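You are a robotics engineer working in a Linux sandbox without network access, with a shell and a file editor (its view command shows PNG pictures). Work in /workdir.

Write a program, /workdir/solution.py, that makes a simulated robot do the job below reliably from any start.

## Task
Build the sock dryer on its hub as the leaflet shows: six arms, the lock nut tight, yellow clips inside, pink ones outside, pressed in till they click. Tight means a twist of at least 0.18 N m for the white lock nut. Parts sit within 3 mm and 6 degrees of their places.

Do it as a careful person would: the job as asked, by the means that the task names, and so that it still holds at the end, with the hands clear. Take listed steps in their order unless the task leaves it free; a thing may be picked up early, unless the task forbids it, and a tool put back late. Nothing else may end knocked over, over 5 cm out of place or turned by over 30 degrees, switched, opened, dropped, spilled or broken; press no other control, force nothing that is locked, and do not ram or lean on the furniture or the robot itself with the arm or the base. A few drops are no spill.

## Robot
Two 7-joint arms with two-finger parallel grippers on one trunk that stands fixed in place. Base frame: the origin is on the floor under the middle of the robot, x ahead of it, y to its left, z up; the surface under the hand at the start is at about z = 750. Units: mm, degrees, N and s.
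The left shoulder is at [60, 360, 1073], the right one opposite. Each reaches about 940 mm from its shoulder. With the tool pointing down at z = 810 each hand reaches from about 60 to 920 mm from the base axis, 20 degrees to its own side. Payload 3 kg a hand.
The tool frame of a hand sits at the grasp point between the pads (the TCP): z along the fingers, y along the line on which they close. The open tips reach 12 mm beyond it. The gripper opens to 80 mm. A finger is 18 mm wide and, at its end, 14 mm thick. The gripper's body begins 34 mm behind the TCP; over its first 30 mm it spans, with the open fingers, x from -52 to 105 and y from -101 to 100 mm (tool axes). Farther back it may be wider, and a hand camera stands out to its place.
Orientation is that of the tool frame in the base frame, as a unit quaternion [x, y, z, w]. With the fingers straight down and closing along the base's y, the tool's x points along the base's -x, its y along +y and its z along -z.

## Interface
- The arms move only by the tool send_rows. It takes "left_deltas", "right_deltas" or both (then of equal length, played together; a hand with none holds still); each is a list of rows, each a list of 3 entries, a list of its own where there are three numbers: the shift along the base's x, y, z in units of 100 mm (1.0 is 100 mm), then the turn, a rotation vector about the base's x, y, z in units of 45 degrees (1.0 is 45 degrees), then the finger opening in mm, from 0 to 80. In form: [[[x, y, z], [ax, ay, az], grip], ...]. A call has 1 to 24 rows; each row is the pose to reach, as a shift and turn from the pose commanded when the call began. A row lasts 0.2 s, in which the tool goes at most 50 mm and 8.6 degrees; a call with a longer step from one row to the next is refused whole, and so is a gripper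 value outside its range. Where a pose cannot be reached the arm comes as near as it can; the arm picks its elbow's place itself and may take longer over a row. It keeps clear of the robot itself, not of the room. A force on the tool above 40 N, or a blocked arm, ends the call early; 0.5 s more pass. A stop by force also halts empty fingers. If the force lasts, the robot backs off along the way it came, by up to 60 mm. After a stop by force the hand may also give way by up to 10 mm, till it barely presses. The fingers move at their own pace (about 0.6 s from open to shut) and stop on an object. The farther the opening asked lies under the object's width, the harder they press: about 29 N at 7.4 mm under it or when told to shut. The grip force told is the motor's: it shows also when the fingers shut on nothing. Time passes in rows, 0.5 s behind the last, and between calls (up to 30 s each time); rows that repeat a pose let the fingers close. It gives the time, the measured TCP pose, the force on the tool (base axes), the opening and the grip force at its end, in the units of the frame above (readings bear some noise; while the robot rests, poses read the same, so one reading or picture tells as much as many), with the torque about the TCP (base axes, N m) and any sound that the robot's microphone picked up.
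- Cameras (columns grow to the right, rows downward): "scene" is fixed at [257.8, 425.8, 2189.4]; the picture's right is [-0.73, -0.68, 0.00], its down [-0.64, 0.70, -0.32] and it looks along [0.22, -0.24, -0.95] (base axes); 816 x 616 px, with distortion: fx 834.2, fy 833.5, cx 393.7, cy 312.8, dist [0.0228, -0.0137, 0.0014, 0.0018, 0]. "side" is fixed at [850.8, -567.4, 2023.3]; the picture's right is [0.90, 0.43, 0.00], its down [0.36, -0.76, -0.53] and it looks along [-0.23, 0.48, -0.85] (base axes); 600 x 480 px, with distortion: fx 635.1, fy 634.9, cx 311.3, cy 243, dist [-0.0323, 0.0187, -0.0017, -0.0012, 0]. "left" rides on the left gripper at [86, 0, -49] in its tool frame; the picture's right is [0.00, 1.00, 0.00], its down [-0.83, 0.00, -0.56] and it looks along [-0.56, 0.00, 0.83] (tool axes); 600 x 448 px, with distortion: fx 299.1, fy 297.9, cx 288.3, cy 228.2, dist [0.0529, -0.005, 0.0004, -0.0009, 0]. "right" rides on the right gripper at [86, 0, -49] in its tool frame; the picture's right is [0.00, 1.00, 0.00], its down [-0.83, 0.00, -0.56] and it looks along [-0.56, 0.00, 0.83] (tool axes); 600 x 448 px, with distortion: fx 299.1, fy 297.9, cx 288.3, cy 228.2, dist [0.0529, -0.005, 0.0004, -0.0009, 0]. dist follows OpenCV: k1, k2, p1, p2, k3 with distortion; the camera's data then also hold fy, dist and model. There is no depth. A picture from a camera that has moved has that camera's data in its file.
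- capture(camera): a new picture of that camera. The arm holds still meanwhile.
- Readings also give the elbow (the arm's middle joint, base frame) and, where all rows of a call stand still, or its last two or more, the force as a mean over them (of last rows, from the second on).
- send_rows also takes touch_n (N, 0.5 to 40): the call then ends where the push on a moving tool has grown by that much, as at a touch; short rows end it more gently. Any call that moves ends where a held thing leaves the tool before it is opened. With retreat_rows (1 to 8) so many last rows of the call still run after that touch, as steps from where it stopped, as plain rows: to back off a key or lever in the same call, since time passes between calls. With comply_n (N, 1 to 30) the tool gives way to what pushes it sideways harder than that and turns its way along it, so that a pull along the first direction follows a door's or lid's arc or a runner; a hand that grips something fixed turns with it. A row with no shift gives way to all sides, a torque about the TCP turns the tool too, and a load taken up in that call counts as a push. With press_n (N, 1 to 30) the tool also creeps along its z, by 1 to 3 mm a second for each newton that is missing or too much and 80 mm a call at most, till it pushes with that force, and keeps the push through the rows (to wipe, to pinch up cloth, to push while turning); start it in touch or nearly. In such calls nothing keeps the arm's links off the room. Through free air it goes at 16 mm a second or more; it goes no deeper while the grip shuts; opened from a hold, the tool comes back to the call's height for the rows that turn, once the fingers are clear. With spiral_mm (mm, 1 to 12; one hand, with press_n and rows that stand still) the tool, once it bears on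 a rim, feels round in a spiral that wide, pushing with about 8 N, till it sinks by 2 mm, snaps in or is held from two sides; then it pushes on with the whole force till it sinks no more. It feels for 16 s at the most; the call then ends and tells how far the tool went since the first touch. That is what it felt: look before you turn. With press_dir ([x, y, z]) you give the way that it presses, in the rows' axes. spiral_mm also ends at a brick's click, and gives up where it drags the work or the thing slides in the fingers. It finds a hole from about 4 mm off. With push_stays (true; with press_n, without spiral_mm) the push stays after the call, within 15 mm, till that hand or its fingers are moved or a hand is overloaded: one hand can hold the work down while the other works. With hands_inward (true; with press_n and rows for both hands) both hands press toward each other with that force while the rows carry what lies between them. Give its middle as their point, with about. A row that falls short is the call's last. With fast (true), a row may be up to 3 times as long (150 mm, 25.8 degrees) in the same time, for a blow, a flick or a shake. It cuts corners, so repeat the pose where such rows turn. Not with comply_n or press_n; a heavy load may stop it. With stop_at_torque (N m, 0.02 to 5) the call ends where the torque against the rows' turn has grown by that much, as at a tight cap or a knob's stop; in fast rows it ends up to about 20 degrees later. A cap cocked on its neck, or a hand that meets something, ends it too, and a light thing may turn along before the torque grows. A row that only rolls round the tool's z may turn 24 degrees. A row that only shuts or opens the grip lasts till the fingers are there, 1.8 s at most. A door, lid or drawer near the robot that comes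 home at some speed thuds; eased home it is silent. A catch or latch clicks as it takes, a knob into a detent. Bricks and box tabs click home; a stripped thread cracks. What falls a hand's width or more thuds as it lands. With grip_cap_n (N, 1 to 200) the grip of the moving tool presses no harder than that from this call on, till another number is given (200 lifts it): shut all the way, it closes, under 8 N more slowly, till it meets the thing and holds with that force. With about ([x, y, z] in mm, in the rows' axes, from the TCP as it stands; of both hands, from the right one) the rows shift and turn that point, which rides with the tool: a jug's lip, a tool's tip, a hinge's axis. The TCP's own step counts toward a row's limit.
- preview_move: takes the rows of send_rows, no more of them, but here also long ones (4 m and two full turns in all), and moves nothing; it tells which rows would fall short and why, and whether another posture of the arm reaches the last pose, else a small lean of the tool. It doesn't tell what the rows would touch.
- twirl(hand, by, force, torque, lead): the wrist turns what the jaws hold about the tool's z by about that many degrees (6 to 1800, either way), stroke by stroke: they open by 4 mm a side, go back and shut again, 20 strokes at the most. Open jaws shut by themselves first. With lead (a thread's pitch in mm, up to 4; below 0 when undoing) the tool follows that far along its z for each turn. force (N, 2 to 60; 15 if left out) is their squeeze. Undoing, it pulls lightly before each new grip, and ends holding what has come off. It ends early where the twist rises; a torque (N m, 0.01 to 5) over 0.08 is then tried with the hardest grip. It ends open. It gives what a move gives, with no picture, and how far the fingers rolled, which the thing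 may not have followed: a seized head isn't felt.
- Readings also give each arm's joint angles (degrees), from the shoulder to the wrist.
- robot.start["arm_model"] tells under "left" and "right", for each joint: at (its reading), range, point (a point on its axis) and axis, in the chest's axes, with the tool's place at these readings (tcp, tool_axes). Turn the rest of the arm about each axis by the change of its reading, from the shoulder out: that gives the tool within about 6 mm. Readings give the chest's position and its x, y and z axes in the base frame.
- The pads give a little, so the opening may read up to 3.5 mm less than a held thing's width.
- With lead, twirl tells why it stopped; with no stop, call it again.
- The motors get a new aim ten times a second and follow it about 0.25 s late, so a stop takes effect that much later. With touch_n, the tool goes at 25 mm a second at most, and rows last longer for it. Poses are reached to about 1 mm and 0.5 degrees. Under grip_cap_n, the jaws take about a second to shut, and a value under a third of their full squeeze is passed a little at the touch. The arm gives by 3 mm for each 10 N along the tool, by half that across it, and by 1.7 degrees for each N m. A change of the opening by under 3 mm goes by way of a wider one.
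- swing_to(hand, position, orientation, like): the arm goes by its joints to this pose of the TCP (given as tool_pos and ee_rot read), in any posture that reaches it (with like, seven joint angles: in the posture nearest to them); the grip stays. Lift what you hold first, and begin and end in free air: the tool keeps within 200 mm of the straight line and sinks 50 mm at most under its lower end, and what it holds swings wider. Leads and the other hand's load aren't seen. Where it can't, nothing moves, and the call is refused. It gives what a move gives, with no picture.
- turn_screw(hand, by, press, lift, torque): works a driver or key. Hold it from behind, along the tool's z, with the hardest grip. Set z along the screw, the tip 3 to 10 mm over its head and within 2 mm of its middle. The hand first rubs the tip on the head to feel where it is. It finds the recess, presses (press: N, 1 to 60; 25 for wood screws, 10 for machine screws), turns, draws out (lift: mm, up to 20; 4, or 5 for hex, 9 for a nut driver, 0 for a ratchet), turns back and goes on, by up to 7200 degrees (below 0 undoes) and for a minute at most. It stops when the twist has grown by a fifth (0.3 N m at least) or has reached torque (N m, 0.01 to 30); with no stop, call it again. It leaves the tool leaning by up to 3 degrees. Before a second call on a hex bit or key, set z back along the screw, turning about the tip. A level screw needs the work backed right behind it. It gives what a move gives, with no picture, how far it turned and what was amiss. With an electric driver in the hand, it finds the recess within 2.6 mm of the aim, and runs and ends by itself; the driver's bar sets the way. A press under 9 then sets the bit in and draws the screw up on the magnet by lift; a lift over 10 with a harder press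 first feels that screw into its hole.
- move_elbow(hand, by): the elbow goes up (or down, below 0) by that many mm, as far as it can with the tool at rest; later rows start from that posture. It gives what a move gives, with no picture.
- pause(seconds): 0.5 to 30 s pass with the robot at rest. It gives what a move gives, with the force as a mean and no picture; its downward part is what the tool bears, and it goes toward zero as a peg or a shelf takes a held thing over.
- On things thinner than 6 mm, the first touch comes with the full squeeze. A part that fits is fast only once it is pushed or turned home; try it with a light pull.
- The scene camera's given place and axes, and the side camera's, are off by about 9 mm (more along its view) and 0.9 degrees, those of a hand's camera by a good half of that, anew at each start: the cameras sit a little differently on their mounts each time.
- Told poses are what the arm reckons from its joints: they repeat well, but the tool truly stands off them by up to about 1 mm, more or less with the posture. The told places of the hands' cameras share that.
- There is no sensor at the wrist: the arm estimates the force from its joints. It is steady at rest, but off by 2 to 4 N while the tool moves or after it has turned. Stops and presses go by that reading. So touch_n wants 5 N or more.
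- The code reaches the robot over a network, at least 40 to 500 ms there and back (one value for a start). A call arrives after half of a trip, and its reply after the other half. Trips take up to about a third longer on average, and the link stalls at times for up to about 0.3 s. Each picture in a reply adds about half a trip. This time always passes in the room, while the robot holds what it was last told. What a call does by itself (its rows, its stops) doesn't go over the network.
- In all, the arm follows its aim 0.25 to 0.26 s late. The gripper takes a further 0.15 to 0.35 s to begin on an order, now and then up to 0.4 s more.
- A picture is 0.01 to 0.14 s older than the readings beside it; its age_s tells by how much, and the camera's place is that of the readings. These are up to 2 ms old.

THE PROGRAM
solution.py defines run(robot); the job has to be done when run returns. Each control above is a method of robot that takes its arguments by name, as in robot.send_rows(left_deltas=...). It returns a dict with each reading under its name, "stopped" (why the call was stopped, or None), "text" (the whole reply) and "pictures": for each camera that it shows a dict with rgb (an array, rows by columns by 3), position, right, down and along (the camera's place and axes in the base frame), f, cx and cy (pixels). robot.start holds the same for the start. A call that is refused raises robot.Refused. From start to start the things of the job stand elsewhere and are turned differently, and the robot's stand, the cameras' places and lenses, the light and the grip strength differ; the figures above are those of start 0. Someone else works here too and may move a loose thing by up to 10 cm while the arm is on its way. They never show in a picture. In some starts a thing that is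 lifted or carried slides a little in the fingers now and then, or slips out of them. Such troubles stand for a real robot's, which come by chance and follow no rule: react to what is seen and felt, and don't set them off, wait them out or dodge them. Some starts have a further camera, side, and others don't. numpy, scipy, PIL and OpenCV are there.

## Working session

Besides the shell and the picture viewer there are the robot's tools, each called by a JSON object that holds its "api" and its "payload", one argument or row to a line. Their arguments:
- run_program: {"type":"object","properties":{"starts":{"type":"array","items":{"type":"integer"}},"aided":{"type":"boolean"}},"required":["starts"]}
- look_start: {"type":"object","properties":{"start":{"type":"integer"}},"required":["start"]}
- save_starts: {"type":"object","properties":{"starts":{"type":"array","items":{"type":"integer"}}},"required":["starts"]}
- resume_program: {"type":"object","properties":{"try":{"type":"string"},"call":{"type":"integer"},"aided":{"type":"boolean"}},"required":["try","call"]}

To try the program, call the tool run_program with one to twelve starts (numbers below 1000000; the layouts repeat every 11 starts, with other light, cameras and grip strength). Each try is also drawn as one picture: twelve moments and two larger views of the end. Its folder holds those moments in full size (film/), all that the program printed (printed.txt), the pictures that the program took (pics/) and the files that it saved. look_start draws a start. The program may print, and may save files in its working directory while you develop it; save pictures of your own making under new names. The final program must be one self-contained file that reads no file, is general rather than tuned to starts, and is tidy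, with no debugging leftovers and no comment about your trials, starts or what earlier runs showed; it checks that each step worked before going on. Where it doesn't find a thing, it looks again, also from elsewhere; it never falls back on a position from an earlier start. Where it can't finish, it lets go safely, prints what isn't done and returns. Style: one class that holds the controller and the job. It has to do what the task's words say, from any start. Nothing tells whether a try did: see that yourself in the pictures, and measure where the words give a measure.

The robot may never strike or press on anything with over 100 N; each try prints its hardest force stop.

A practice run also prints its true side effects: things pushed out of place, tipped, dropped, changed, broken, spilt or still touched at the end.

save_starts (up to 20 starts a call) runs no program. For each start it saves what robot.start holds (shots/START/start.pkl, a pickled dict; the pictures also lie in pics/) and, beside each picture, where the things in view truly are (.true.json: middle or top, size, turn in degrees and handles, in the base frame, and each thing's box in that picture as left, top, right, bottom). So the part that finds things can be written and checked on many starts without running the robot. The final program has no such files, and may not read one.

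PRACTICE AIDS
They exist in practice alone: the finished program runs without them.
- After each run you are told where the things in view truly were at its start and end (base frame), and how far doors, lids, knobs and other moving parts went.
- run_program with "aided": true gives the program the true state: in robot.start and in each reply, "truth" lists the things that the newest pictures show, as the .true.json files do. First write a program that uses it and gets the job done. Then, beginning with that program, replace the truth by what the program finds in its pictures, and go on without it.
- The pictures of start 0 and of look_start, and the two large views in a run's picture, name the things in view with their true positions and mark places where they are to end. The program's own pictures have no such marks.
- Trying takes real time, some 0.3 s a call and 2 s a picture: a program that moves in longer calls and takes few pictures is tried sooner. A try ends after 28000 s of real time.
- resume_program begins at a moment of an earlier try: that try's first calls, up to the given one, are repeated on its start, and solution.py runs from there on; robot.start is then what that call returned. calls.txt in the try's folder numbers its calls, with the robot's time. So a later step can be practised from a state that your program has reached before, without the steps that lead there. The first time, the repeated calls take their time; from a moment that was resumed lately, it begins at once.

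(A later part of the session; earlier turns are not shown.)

```bash
cd /workdir; sed -n 950,1228p src/e_job.py; ls runs/054_start146/pics | grep png | tr '\n' ' '
```

```text
        if not (goal.final and goal.kind.stands):
            return not (high and goal.final)
        if not high and "snap" not in self.heard:
            press(press_n=20)
        return "snap" in self.heard

    def let_go(self, hand):
        """Takes the push off the part, opens and draws the fingers up."""
        part, hand.load = hand.load, None
        part.hold, opening = None, part.grasp.site.width + 12
        sunk = max(0.3 * (self.force(hand) - hand.idle)[2], (self.tool(hand) - hand.aim)[2, 3], 0)
        self.move(hand, shift(z=sunk) @ hand.aim, opening)
        self.set_fingers(hand, opening)
        self.move(hand, shift(z=36) @ hand.aim, pace=18)

    def deliver(self, plan):
        """Brings what a hand holds to its seat or its rest."""
        hand, part, goal = plan.pick.hand, plan.pick.part, plan.goal
        self.log("  to", "seat" if goal.final else "REST", goal.pose[:2, 3].round(), "cost", round(plan.cost))  #DEV
        self.put_down(hand, goal, plan.yaw)
        if not goal.final:
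            self.let_go(hand)
            part.astray = True
            return
        part.seat, goal.part = goal, part
        if part.kind is KINDS["nut"]:
            hand.load = part.hold = None
            self.tighten(hand, goal)
        else:
            self.let_go(hand)
            self.see_mounted(self.snap(hand), goal)

    def tighten(self, hand, seat):
        """Screws the nut, which lies between the fingers, down onto the arms till it is tight."""
        nut = seat.part
        for _ in range(8):
            self.call("twirl", hand=hand.name, by=720, lead=THREAD_LEAD, torque=NUT_TORQUE)
            self.take_stock(hand)
            stiff = "torque asked for" in (self.reading["stopped"] or "")
            self.log("  twirl", self.tool(hand)[:3, 3], self.opening(hand), self.force(hand), self.joints(hand), self.heard)  #DEV
            seen = self.see_nut(self.snap(hand), nut)
            height = (nut.pose - self.hub)[2, 3] - ARM_TOP
            if stiff and height < 1.5:
                self.tight = True
                break
            if not seen:
                break
            upright = turn("z", heading(hand.aim)) @ DOWN
            self.move(hand, shift(*self.hub[:2, 3], nut.pose[2, 3] + 17) @ upright, pace=3, touch_n=9)
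            if stiff:
                self.call("twirl", hand=hand.name, by=-360, lead=-THREAD_LEAD)
                self.take_stock(hand)
        self.set_fingers(hand, 55)
        self.move(hand, shift(z=36) @ hand.aim, pace=18)
        if not self.tight:
            raise RuntimeError("the lock nut is not yet tight")

    def return_to_nut(self):
        """Takes up the tightening again; a nut that is not seen on the stud counts as lost."""
        seat = next(seat for seat in self.seats if seat.kind is KINDS["nut"])
        picks = self.picks(seat.part, PLAIN)
        if picks:
            hand, grasp = picks[0].hand, picks[0].grasp
            self.travel(hand, stop_before(grasp.pose), grasp.opening)
            if self.see_nut(self.snap(hand), seat.part):
                self.grip(hand, grasp, shift(*(seat.part.pose - grasp.pose @ grasp.hold)[:3, 3]) @ grasp.pose)
                self.tighten(hand, seat)
                return
        self.forget(seat.part)
        raise RuntimeError("the lock nut is not on the stud")

    def swing_arm(self, seat, where):
        """Swings an arm to a pose by gripping it, or its outer clip, where that is to be. False if it cannot."""
        outer = [other.part for other in self.seats if other.base is seat][-1]
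        part, place = (outer, CLIP_SITES[0]) if outer else (seat.part, ARM_SITES[1])
        for pick in self.picks(part, USUAL):
            if pick.grasp.site is place and not pick.grasp.twist:
                self.corrections, seat.swings = self.corrections + 1, seat.swings + 1
                self.log("STRAIGHTEN", seat.part.pose[:2, 3].round(), to_vector(inverse(seat.part.pose) @ where))  #DEV
                pose = where @ inverse(seat.part.pose) @ pick.grasp.pose
                self.travel(pick.hand, stop_before(pose), pick.grasp.opening + 2 * gap(pose, pick.grasp.pose)[0])
                self.grip(pick.hand, pick.grasp, pose)
                self.withdraw(pick.hand, pick.grasp, pose)
                return True
        return False

    def straighten(self, finished):
        """Swings back a crooked arm, or else the finished wheel if it has turned in its stand. True if it did.

        An arm that has sprung back is swung a little past its place."""
        for seat in self.crooked(STRAY):
            if self.swing_arm(seat, between(seat.part.pose, self.hub @ seat.local, 1 + 0.25 * min(seat.swings, 4))):
                return True
        seats, strays = self.strays(self.jig)
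        common = (strays.max() + strays.min()) / 2
        self.log("  world", strays, "own", self.strays(self.hub)[1])  #DEV
        back = self.hub @ turn("z", -np.degrees(common / (ARM_RADIUS + HOLE_AT["pink"]))) @ inverse(self.hub)
        turned = finished and np.abs(strays).max() > STRAY and abs(common) > 1
        return turned and any(self.swing_arm(seats[k], back @ seats[k].part.pose) for k in np.argsort(-np.abs(strays)))

    def press_home(self, clip, seat):
        """Lines up and presses in a clip that stands in its seat: lifted, a clicked one would take the wheel along."""
        plans = self.carries(self.picks(clip, USUAL), [seat], TIGHT.spare)
        if not plans:
            raise RuntimeError(f"the {clip.kind.name} cannot be reached to press it in")
        pick, hand = plans[0].pick, plans[0].pick.hand
        pick.out, self.heard = [], ""
        self.pick_up(pick)
        hand.idle, off = self.force(hand), (clip.pose - seat.pose)[:3, 3]
        target = shift(*off) @ seat.pose @ turn("z", plans[0].yaw) @ inverse(clip.hold)
        if self.insert(hand, target, target, seat) or off[2] < 1:
            clip.seat, seat.part, clip.pose = seat, clip, seat.pose
            self.let_go(hand)

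    def bring(self, kind, parts):
        """Takes one of these parts to a seat or a rest, or else just picks it up. False if none can be gripped."""
        for choice in (USUAL, TIGHT):
            if plan := self.plan(kind, parts, choice):
                self.pick_up(plan.pick)
                self.deliver(plan)
                return True
            picks = sorted((pick for part in parts for pick in self.picks(part, choice, seating=False)),
                           key=lambda pick: pick.cost)
            if picks:
                passable = (pick for pick in picks[:80] if any(takeovers(kind, pick.grasp.hold, pick.grasp.site.width)))
                self.pick_up(next(passable, picks[0]))
                return True
        return False

    def shove(self, parts, blind=False):
        """Pushes one of these parts, which cannot be gripped where they lie. False if there is no way to."""
        options = [(*option, part) for part in parts if not racked(part)
                   for option in self.shoves(part, blind) if np.isfinite(option[0])]
        if not options:
            return False
        _, hand, start, end, after, part = min(options, key=lambda option: option[0])
        self.log("SHOVE", part.kind.name, hand.name, to_vector(part.pose).round(), "->", to_vector(after).round(), to_vector(start @ DOWN).round(), round(_), len(options))  #DEV
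        self.travel(hand, stop_before(start), 0)
        self.set_fingers(hand, 0)
        moved = self.see_loose(hand, part, start) @ inverse(start)
        if self.move(hand, moved @ start, moved @ end, pace=5, touch_n=10):
            part.pose = after
        self.mishaps.append((hand.name, start))
        back = shift(*4 * unit((start - end)[:3, 3])) @ hand.aim
        self.move(hand, back, stop_before(back), pace=15)
        self.forget(part)
        return True

    def lay_down(self, hand):
        """Sets the load down on an open spot of the bench where a part lay before, to be found anew there."""
        part, cloud, poses = hand.load, self.obstacles(), []
        for spot, yaw in product(self.bare_spots or self.around(320, (90, -90)), range(0, 360, 30)):
            pose = turn("z", yaw) @ part.grasp.pose
            lowest = min(apply(pose @ part.hold, part.kind.shape.cloud)[:, 2].min(),
                         apply(pose, box_points(hand_boxes(50)))[..., 2].min())
            poses.append(shift(*(spot - apply(pose @ part.hold, part.kind.middle))[:2], TABLE_Z + 30 - lowest) @ pose)
        costs = self.effort(hand, poses, np.tile([0, 0, -24.0], (len(poses), 1)), [70] * len(poses), cloud, 0.3)[0]
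        costs -= np.minimum(cKDTree(cloud[:, :2]).query(np.array(poses)[:, :2, 3])[0], 140)
        costs -= [3 * self.room(pose, 80, cloud + [0, 0, 30], part) for pose in poses]
        pose = poses[np.argmin(costs)]
        self.log("LAY DOWN", part.kind.name, pose[:3, 3].round(), costs.min())  #DEV
        self.travel(hand, pose)
        hand.idle = self.force(hand)
        self.move(hand, shift(z=-29) @ pose, pace=4, touch_n=8)
        part.pose = hand.aim @ part.hold
        self.let_go(hand)
        self.forget(part)

    def carry_on(self, hand):
        """Plans for a part that a hand holds: to a seat or a rest, by way of the other hand if need be."""
        part = hand.load
        grasp = SimpleNamespace(hold=part.hold, site=part.grasp.site, cost=0.0)
        picks = [SimpleNamespace(hand=hand, part=part, grasp=grasp, wrist=self.joints(hand)[6], cost=0.0)]
        seats = self.open_seats(part.kind)
        plans = self.carries(picks, seats, TIGHT.spare) if self.mountable(part) else []
        if not plans or plans[0].cost > DETOUR:
            rests = list(self.rests(part.kind, seats))
            plans += self.carries(picks, rests, TIGHT.spare) + self.carries(list(self.meetings(hand)), seats + rests)
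        if not plans:
            self.lay_down(hand)
            return
        plan = min(plans, key=lambda plan: plan.cost)
        if plan.pick.hand is not hand:
            self.hand_over(hand, plan.pick)
        self.deliver(plan)

    # ------------------------------------------------------------ the job

    def prepare(self):
        """Finds the hub, calibrates both cameras on it and surveys the bench."""
        for hand in self.hands:
            hand.offset, hand.bias, hand.calibrated = np.zeros(3), np.zeros(3), False
        first, shots = self.find_jig(), []
        for hand in sorted(self.hands, key=lambda hand: hand is not first):
            shots += self.calibrate(hand)
            for place in self.around(290, HANDS[hand.name] * np.array([110, 55])):
                if shot := self.look(place):
                    self.notice(shot)
                    shots.append(shot)
        self.jig = self.hub = find_legs(shots, self.jig)
        self.leaflet = find_leaflet(shots, self.jig)
        self.log("jig", to_vector(self.jig), "leaflet", to_vector(self.leaflet))  #DEV
        self.search()
        self.surveyed = True
        self.search()

    def mount(self, kind):
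        """Moves one part of a kind, first any that has gone astray."""
        if self.leads or not self.loose(kind):
            self.search()
        loose = self.loose(kind)
        for part in loose:
            if part.doubted and (pose := self.examine(kind, apply(part.pose, kind.middle), part)) is not None:
                part.pose, part.seen_from, part.astray = pose, 0, True
            part.doubted = False
        astray = [part for part in loose if part.astray]
        on_stand = [part for part in astray if self.floor(part.pose[:3, 3]) > TABLE_Z]
        for part, seat in product(on_stand, self.open_seats(kind)):
            if kind.stands and gap(part.pose, seat.pose)[0] < 6:
                self.press_home(part, seat)
                return
        for parts in [astray] * (0 < len(astray) < len(loose)) + [loose] * bool(loose):
            if self.bring(kind, parts) or self.shove(parts) or self.shove(on_stand, blind=True):
                return
        if not self.shove(loose, blind=True):
            self.mishaps.clear()
            raise RuntimeError(f"no further {kind.name} " + ("can be reached" if loose else "was found"))

    def step(self):
        """Does the next thing in the leaflet's order. True once nothing is left to do."""
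        due = next((seat.kind for seat in self.seats if not seat.part), None)
        laden = next((hand for hand in self.hands if hand.load), None)
        if not self.surveyed:
            self.prepare()
        elif laden and laden.load.kind is due:
            self.carry_on(laden)
        elif laden:
            self.lay_down(laden)
        elif not self.tight and not self.open_seats(KINDS["nut"]):
            self.return_to_nut()
        elif due is not self.stage:
            self.inspect()
            if not (self.tight and self.corrections < MOST_CORRECTIONS and self.straighten(due is None)):
                self.stage = due
        elif due:
            self.mount(due)
        return self.stage is None

    def build(self):
        """Steps on till the job is done or nothing has got on for a while; then frees and clears the hands."""
        best = idle = 0
        while idle < PATIENCE:
            try:
                self.checkpoint()  #DEV
                if self.step():
                    break
            except SETBACKS as trouble:
                print(f"Planning anew: {trouble}.")
            done = sum(seat.part is not None for seat in self.seats) + self.corrections
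            best, idle = max(best, done), 0 if done > best else idle + 1
        for hand, _ in product(self.hands, range(2)):
            try:
                if hand.load:
                    self.lay_down(hand)
                self.park(hand)
            except SETBACKS as trouble:
                print(f"While clearing the hands: {trouble}.")
        self.report()

    def report(self):
        undone = [f"{count} x {kind.name} not mounted" for kind in KINDS.values()
                  if (count := sum(seat.kind is kind and not seat.part for seat in self.seats))]
        undone += ["the lock nut is not tight"] * (not self.tight)
        undone = undone or ["an arm stands a little crooked"] * bool(self.crooked(TOLERANCE))
        print("Not done: " + "; ".join(undone) + "." if undone else "The sock dryer is built.")


def run(robot):
    SockDryerJob(robot).build()
000_left.png 000_right.png 000_scene.png 000_side.png 004_left.png 008_left.png 011_left.png 013_left.png 016_left.png 019_left.png 022_left.png 027_right.png 030_right.png 032_right.png 035_right.png 038_right.png 040_right.png 044_right.png 046_right.png 049_right.png 052_right.png 056_left.png 059_left.png 064_left.png 066_left.png 071_left.png 074_left.png 079_left.png 081_left.png 083_left.png 090_left.png 092_left.png 098_left.png 101_left.png 103_left.png 105_left.png 111_left.png 113_left.png 119_left.png 122_left.png 126_left.png 128_left.png 135_left.png 137_left.png 141_left.png 145_left.png 149_left.png 151_left.png 156_left.png 158_left.png 163_left.png 165_left.png 169_left.png 171_left.png 177_right.png 181_right.png 184_right.png 188_right.png 192_right.png 196_right.png 200_right.png 203_right.png 209_right.png 216_right.png 222_right.png 228_right.png 235_right.png 241_right.png 248_right.png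 254_right.png 260_right.png 267_right.png 273_right.png 279_right.png 286_right.png 292_right.png 298_right.png 305_right.png 311_right.png 317_right.png 324_right.png 330_right.png 336_right.png 343_right.png 349_right.png 355_right.png 357_right.png 362_right.png 364_right.png 368_right.png 370_right.png 375_right.png 379_right.png 381_right.png 385_right.png 388_right.png 392_right.png 394_right.png 398_right.png 400_right.png 404_right.png 406_right.png 412_right.png 414_right.png 419_right.png 421_right.png 427_right.png 429_right.png 433_right.png 435_right.png 439_right.png 441_right.png 446_right.png 448_right.png 455_right.png 457_right.png 462_right.png 464_right.png 468_right.png 470_right.png 474_right.png 476_right.png 482_right.png 484_right.png 489_right.png 491_right.png 496_right.png 498_right.png 503_right.png 505_right.png 510_right.png 512_right.png 518_right.png 521_right.png 526_right.png 528_right.png 533_right.png 535_right.png 540_right.png 542_right.png 547_right.png 549_right.png 554_right.png 556_right.png 562_right.png 564_right.png 569_right.png 573_right.png 575_right.png 580_right.png 582_right.png 587_right.png 589_right.png 594_right.png 596_right.png 601_right.png 604_right.png 609_right.png 611_right.png 613_right.png 615_right.png 620_right.png 622_right.png 627_right.png 629_right.png 634_right.png 636_right.png 641_right.png 643_right.png 648_right.png 650_right.png 656_right.png 658_right.png 663_right.png 665_right.png 670_right.png 672_right.png 677_right.png 679_right.png 684_right.png 688_right.png 690_right.png 696_right.png 698_right.png 703_right.png 705_right.png 711_right.png 713_right.png 718_right.png 720_right.png 725_right.png 727_right.png 732_right.png 734_right.png 739_right.png 741_right.png 747_right.png 749_right.png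 755_right.png 757_right.png 762_right.png 764_right.png 769_right.png 771_right.png 776_right.png 778_right.png 783_right.png 787_right.png 789_right.png 795_right.png 797_right.png 802_right.png 804_right.png 810_right.png 812_right.png 817_right.png 819_right.png 824_right.png 826_right.png 831_right.png 833_right.png 838_right.png 842_right.png 845_right.png 850_right.png 852_right.png 857_right.png 859_right.png 
```

```bash
cd /workdir; cat > /tmp/mont.py <<'E'
import sys, cv2, numpy as np, glob
out=sys.argv[1]; cols=int(sys.argv[2]); fs=sys.argv[3:]
ims=[]
for f in fs:
    im=cv2.imread(f); im=cv2.resize(im,(600,448)); cv2.putText(im,'/'.join(f.split('/')[-3::2]),(5,20),0,0.6,(0,255,255),2); ims.append(im)
while len(ims)%cols: ims.append(np.zeros_like(ims[0]))
cv2.imwrite(out,np.vstack([np.hstack(ims[i:i+cols]) for i in range(0,len(ims),cols)]))
E
P=runs/054_start146/pics; python3 /tmp/mont.py /tmp/m1.png 3 $P/171_left.png $P/184_right.png $P/203_right.png $P/209_right.png $P/216_right.png $P/222_right.png $P/254_right.png $P/305_right.png $P/355_right.png; sed -n 262,378p src/e_job.py
```

```text
    def views(self, hand, point, distance, pitches=(-20, 0, 15), rolls=(0,)):
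        """Costs, joints and tool poses of the views of a point that the hand can take, the best first."""
        ahead = shift(*-apply(hand.camera, (0, 0, distance)))
        leans = list(product(range(0, 360, 30), pitches, rolls))
        poses = [shift(*point) @ turn("z", yaw) @ DOWN @ turn("y", pitch) @ turn("x", roll) @ ahead
                 for yaw, pitch, roll in leans]
        cloud = self.obstacles()
        costs, joints = self.effort(hand, poses, np.zeros((len(poses), 3)), [80] * len(poses), cloud)
        costs += 0.1 * np.abs(joints - self.joints(hand))[:, 6] + 0.3 * np.abs(leans)[:, 1:].sum(1) + 10 * hand.parked
        return [(costs[k], joints[k], poses[k]) for k in np.argsort(costs)
                if np.isfinite(costs[k]) and self.room(poses[k], 80, cloud) > 20]

    # ------------------------------------------------------------ finding the hub

    def find_jig(self):
        """Looks from high up at the likeliest places of the round stand till one shows the hub."""
        shots = []
        for picture in self.robot.start["pictures"].values():
            shot = make_shot(picture)
            add_masks(shot, np.nan_to_num(colour_cast(shot)))
            shots.append(shot)
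        places = stand_places(shots) + list(box((650, 450), (0, 250, -250), [TABLE_Z + JIG_HEIGHT]))
        for place in places:
            hand = self.hands[int(place[1] > 0)]
            for _ in range(2):
                facing = turn("z", bearing(place - hand.chain.points[0]) / 2)
                pose = shift(*place[:2], FREE_Z) @ facing @ shift(-70) @ DOWN
                self.travel(hand, within_reach(hand.chain, pose), 80)
                shot = self.snap(hand)
                nearer = stand_places([shot])
                jig = find_hub(shot, nearer[0] if nearer else place, 60)
                if jig is not None:
                    self.jig = shift(*jig[:2, 3], TABLE_Z + JIG_HEIGHT) @ turn("z", bearing(jig[:, 0]))
                    shot.pose = self.jig @ inverse(jig) @ shot.pose
                    self.leaflet = find_leaflet([shot, shot] + shots, self.jig)
                    return hand
                if not nearer:
                    break
                place = nearer[0]
        raise RuntimeError("the hub was not found")

    def calibrate(self, hand):
        """Views the hub from several sides to find both it and how the camera truly sits on the hand."""
        views = [view for view in self.views(hand, apply(self.jig, (0, 0, 10)), 195, (-22, 0, 20), (-18, 0, 18))
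                 if abs(view[1][6] + 30) < 105]
        chosen = views[:1]
        while 0 < len(chosen) < 4:
            chosen.append(max(views, key=lambda view: min(
                gap(view[2], other[2])[1] + 2 * angle_between(view[2][:3, 2], other[2][:3, 2]) for other in chosen)))
        shots, tools, found = [], [], []
        for _, _, pose in sorted(chosen, key=lambda view: view[1][6]):
            self.travel(hand, pose, 80)
            shot = self.snap(hand)
            jig = find_hub(shot, self.jig[:3, 3], 25)
            if jig is not None:
                jig = jig @ turn("z", 60 * round((bearing(self.jig[:, 0]) - bearing(jig[:, 0])) / 60))
                shots.append(shot)
                tools.append(self.tool(hand))
                found.append(match_edges(shot, JIG, jig, 2))
        if len(shots) < 3:
            raise RuntimeError(f"the {hand.name} camera does not see the hub well")
        hand.camera, hand.bias = told_mount(tools, [shot.told for shot in shots])
        hand.mount, jig = true_mount(found, shift(*-hand.bias), self.jig)
        if not any(other.calibrated for other in self.hands):
            self.jig = self.hub = shift(z=self.jig[2, 3] - jig[2, 3]) @ jig
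        hand.offset, hand.calibrated = (self.jig - jig)[:3, 3], True
        self.log("calibrated", hand.name, len(shots), to_vector(hand.camera), hand.bias, to_vector(hand.mount), to_vector(jig), hand.offset)  #DEV
        for shot in shots:
            self.place_shot(hand, shot)
        return shots

    # ------------------------------------------------------------ finding the parts

    def loose(self, kind=None):
        return [part for part in self.parts
                if part.seat is None and part.hold is None and (kind is None or part.kind is kind)]

    def missing(self, kind):
        return kind.count - sum(part.kind is kind for part in self.parts)

    def add(self, kind, pose, seen_from, astray=False):
        """Lists a part. One that turns up after the survey is doubted till it has been examined."""
        self.parts.append(SimpleNamespace(kind=kind, pose=pose, seat=None, hold=None, seen_from=seen_from,
                                          astray=astray, doubted=self.surveyed and not astray))

    def forget(self, part, *places):
        """Takes a part off the list and notes where to look for it."""
        self.parts = [other for other in self.parts if other is not part]
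        if part.seat:
            part.seat.part = None
        self.leads += [np.r_[place[:2], self.floor(place)] for place in (*places, apply(part.pose, part.kind.middle))]

    def floor(self, point):
        on_stand = np.linalg.norm(point[:2] - self.jig[:2, 3]) < JIG_RADIUS and point[2] > self.jig[2, 3] - 5
        return TABLE_Z + JIG_HEIGHT * on_stand

    def cover(self, shot, shape, pose, but=None):
        """Marks in a picture what stands in front of a shape at this pose."""
        eye, points = shot.pose[:3, 3], apply(pose, shape.cloud)
        shot.hidden = shot.fingers | (shot.stand if points[:, 2].mean() < self.jig[2, 3] else 0)
        things = [(part.kind.shape, part.pose) for part in self.parts if part is not but]
        for other, place in things + ([] if shape is HUB else [(HUB, self.hub)]):
            if np.linalg.norm(np.cross(place[:3, 3] - eye, unit(points - eye)), axis=1).min() < 70:
                local = apply(inverse(place), eye), apply(inverse(place), points)
                depths = [entry(faces, *local) for faces in other.planes]
                front = [corners for corners, depth in zip(other.solids, depths)
                         if (depth < 0.99).sum() > 0.5 * np.isfinite(depth).sum()]
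                if front:
                    shot.hidden = shot.hidden | silhouette(shot, SimpleNamespace(solids=front), place, 2)

    def notice(self, shot, target=None):
        """Brings the list of loose parts in line with a picture; the target has to pass a stricter check."""
        eye = shot.pose[:3, 3]
        for part in sorted(self.loose(), key=lambda part: np.linalg.norm(part.pose[:3, 3] - eye)):
            kind, middle = part.kind, apply(part.pose, part.kind.middle)
            distance = np.linalg.norm(middle - eye)
```

View /tmp/m1.png

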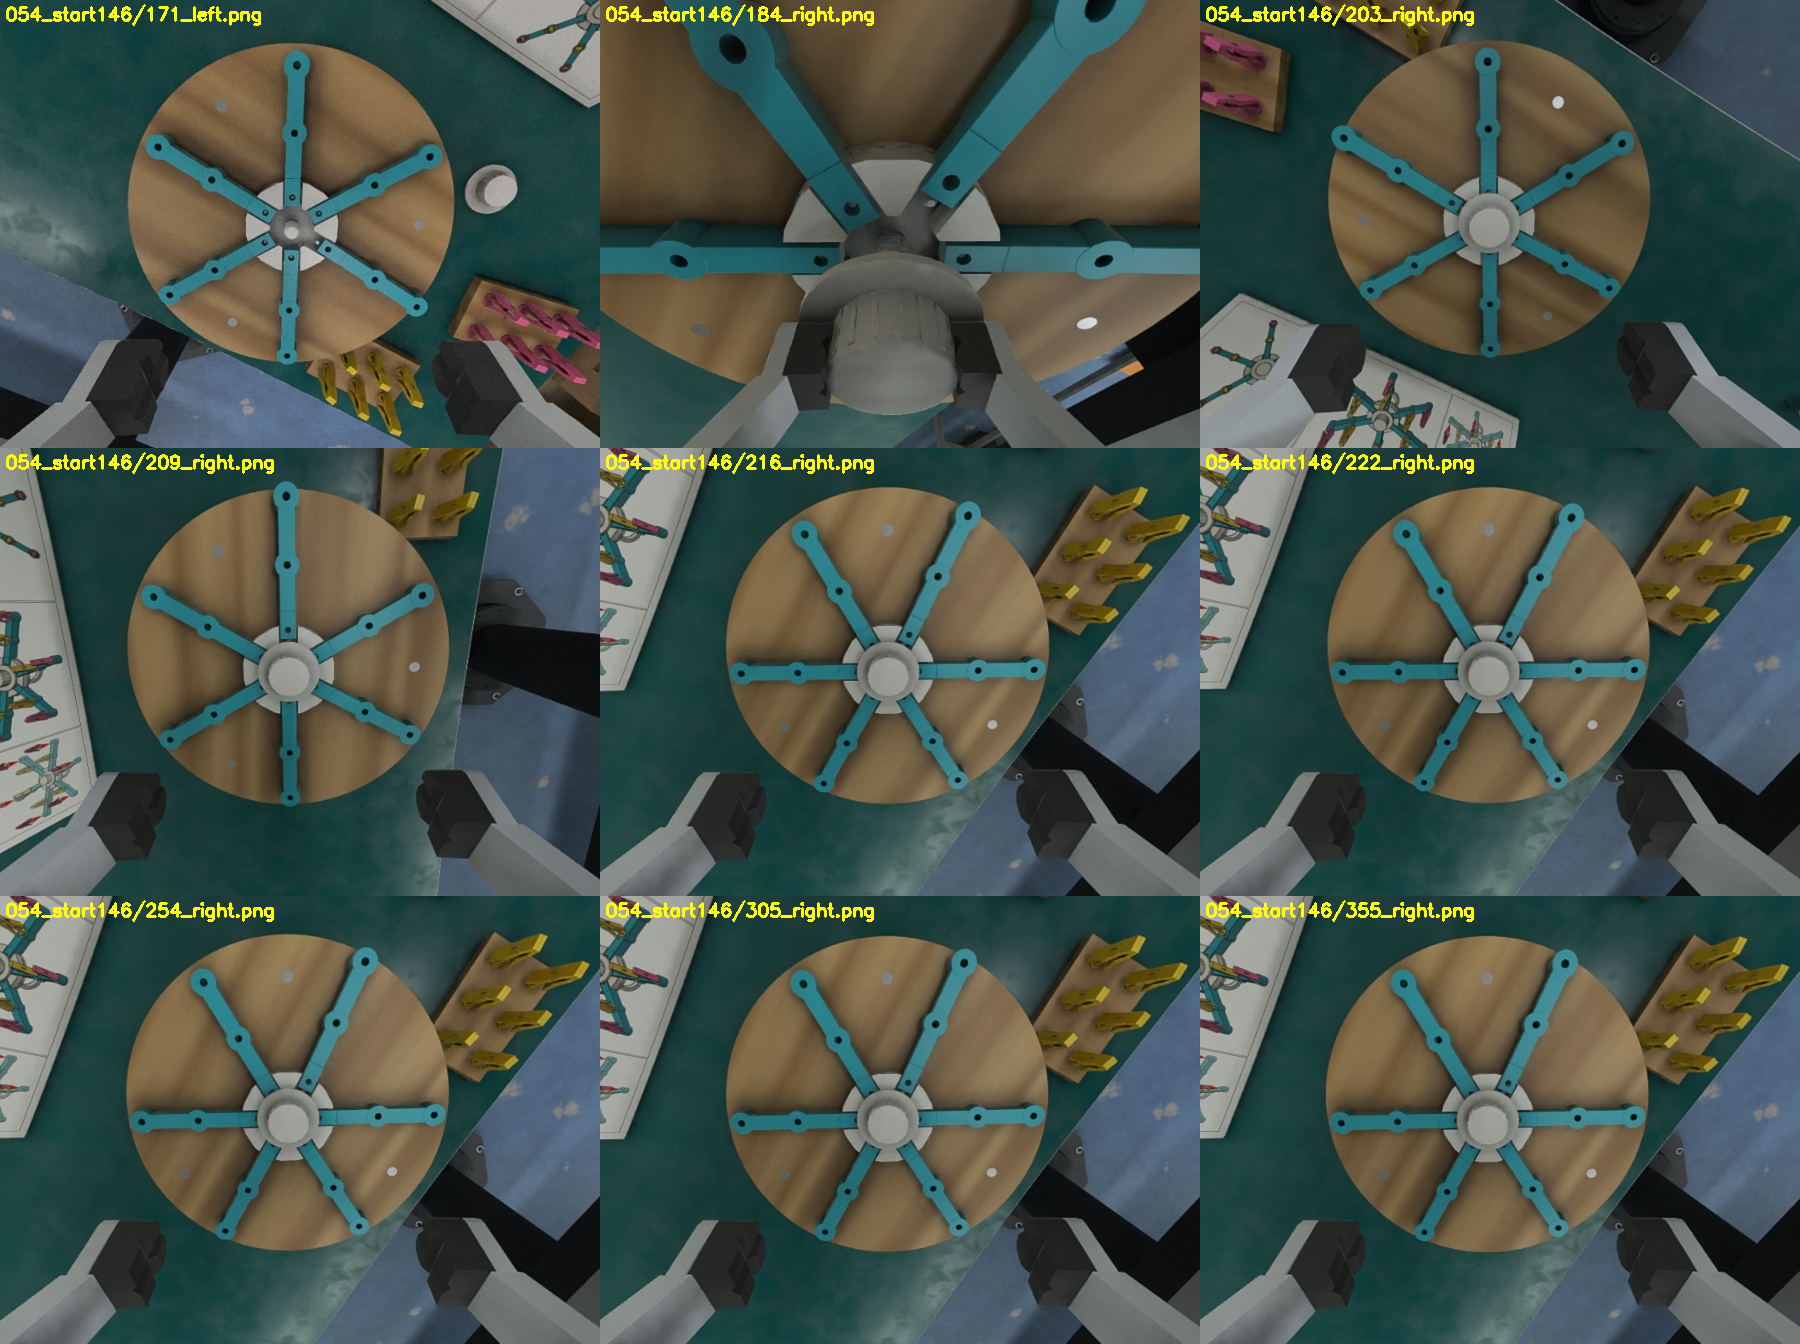

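```bash
cd /workdir; P=runs/054_start146/pics; python3 /tmp/mont.py /tmp/m1.png 3 $P/066_left.png $P/071_left.png $P/074_left.png $P/079_left.png $P/081_left.png $P/083_left.png $P/090_left.png $P/092_left.png $P/098_left.png $P/101_left.png $P/103_left.png $P/105_left.png $P/111_left.png $P/113_left.png $P/119_left.png; cat dev/lib.py; cat src/c_vision.py | sed -n 1,394p | grep -n "^def "
```

```text
import os; os.environ['OPENBLAS_NUM_THREADS']='1'
import pickle,sys,glob,json,time; sys.path.insert(0,'/workdir/dev')
for f in sorted(glob.glob('/workdir/src/*.py')): exec(compile(open(f).read(),f,'exec'))
from mont import mont
np.set_printoptions(suppress=True,linewidth=200,precision=2)
def overlay(shot,items,k=3,crop=None,raw=None):
    im=cv2.resize((shot.rgb if raw is None else raw).astype(np.uint8)[:,:,::-1].copy(),None,fx=k,fy=k,interpolation=cv2.INTER_CUBIC); al=[]
    for shape,pose in items:
        i,o=visible_edges(shape,apply(inverse(pose),shot.pose[:3,3])); uv=(project(shot,apply(pose,shape.points[i]))+.5)*k-.5; al.append(uv)
        for p in uv: cv2.circle(im,(int(p[0]*8),int(p[1]*8)),6,(0,0,255),-1,cv2.LINE_AA,3)
    if crop:
        c=(al[0].min(0)+al[0].max(0))/2; x=int(np.clip(c[0]-crop[0]/2,0,im.shape[1]-crop[0])); y=int(np.clip(c[1]-crop[1]/2,0,im.shape[0]-crop[1])); im=im[y:y+crop[1],x:x+crop[0]]
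    return im
def truth(i):
    seen={}
    for f in glob.glob(f'/workdir/shots/{i}/pics/*.true.json'):
        for t in json.load(open(f))['things']: seen[(t['name'],tuple(t['centre']))]=t
    return list(seen.values())
def records(folder):
    out=[]
    with open(folder+'/record.pk','rb') as f:
        while True:
            try: out.append(pickle.load(f))
            except Exception: return out
def decode(r):
    return {**r,'pictures':{c:{**p,'rgb':cv2.imdecode(p['rgb'],1)} for c,p in r['pictures'].items()}}
class End(BaseException): pass
class Replay:
    class Refused(Exception): pass
    def __init__(self,folder,stop=10**9):
        self.rec=records(folder); self.start=decode(self.rec[0][2]); self.count=0; self.stop=stop
    def __getattr__(self,name):
        def call(**kw):
            self.count+=1
            if self.count>=min(len(self.rec),self.stop+1): raise End('end of record')
            n,k,r=self.rec[self.count]
            if n!=name: raise End(f'diverged at {self.count}: {name} vs {n}')
            if 'refused' in r: raise self.Refused(r['refused'])
            return decode(r)
        return call
def _log(self,*a): print("[%d]"%getattr(self.robot,'count',0),*[round(float(x),2) if isinstance(x,(float,np.floating)) else x for x in a])
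SockDryerJob.log=_log
def label(im,t):
    im=im.copy(); cv2.putText(im,str(t),(5,22),0,.7,(0,0,0),4); cv2.putText(im,str(t),(5,22),0,.7,(0,255,255),1); return im
def calib(folder):
    """The job after prepare(), cached."""
    f=folder+'/calib.pk'
    if not os.path.exists(f):
        job=SockDryerJob(Replay(folder)); job.log=lambda *a:None; job.prepare()
        pickle.dump(dict(jig=job.jig,leaflet=job.leaflet,hands=[{k:getattr(h,k) for k in ('casts','offset','bias','mount','camera','calibrated')} for h in job.hands]),open(f,'wb'))
    c=pickle.load(open(f,'rb')); job=SockDryerJob(Replay(folder)); job.jig,job.leaflet=c['jig'],c['leaflet']
    for h,d in zip(job.hands,c['hands']): vars(h).update(d)
    return job
def shot_at(job,i):
    R=job.robot.rec; assert R[i][0]=='capture',R[i][0]
    j=i
    while R[j][0]=='capture' or 'refused' in R[j][2] or 'time_s' not in R[j][2]: j-=1
    job.reading=R[j][2]; job.robot.count=i-1
    return job.snap(job.hands[R[i][1]['camera']=='right'])
_w=open('/workdir/dev/wrap.py').read(); exec("import pickle as _pickle, io as _io, base64 as _b64, zlib as _zlib\n"+_w[_w.index('def _shared'):_w.index('_seen =')])
def states(folder): return {int(l.split()[0]):l.split()[1] for l in open(folder+'/states.txt')}
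_rep={}
def job_at(folder,i,after=False):
    """The job at the last checkpoint before call i (or the first after), on a replay."""
    S=states(folder); k=min(n for n in S if n>=i) if after else max(n for n in S if n<i)
    r=_rep.get(folder) or _rep.setdefault(folder,Replay(folder)); r.count=k; return _load(S[k],r)
8:def make_shot(picture, mount=None):
21:def project(shot, points):
32:def sample(image, pixels, outside=0):
40:def silhouette(shot, shape, pose, grow=0):
51:def match_edges(shot, shape, pose, reach, colour=None):
89:def misfit(found, pose):
93:def improve(residuals, weight, guess, spread, scale, rounds=2):
104:def fit(shots, shape, pose, frame, spread, colour=None, coarse=(), fine=(3, 2, 2)):
124:def tints(shot):
130:def colour_cast(shot):
145:def add_masks(shot, cast, on_wood=False):
163:def coverage(shot, shape, pose, colour):
175:def sight_lines(shot, pixels):
181:def ground(shot, pixels, z):
188:def shadow(shot, shape, pose):
197:def vote(shots, colour, levels, low, high, size, cell=2.0, most=8):
232:def slot_yaw(shot, frame, radii):
240:def find_leaflet(shots, jig):
266:def find_legs(shots, jig):
276:def stand_places(shots):
290:def find_hub(shot, near, spread):
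302:def told_mount(tools, cameras):
312:def true_mount(found, correction, jig):
331:def refit(shots, kind, guesses, spread, frame=None, coarse=(8, 5, 3)):
344:def perched(shot, pose):
352:def guess_lies(shots, evidence, kind, point, count=16):
373:def look_alikes(kind, pose):
380:def guess_poses(shot, kind, unexplained):
```

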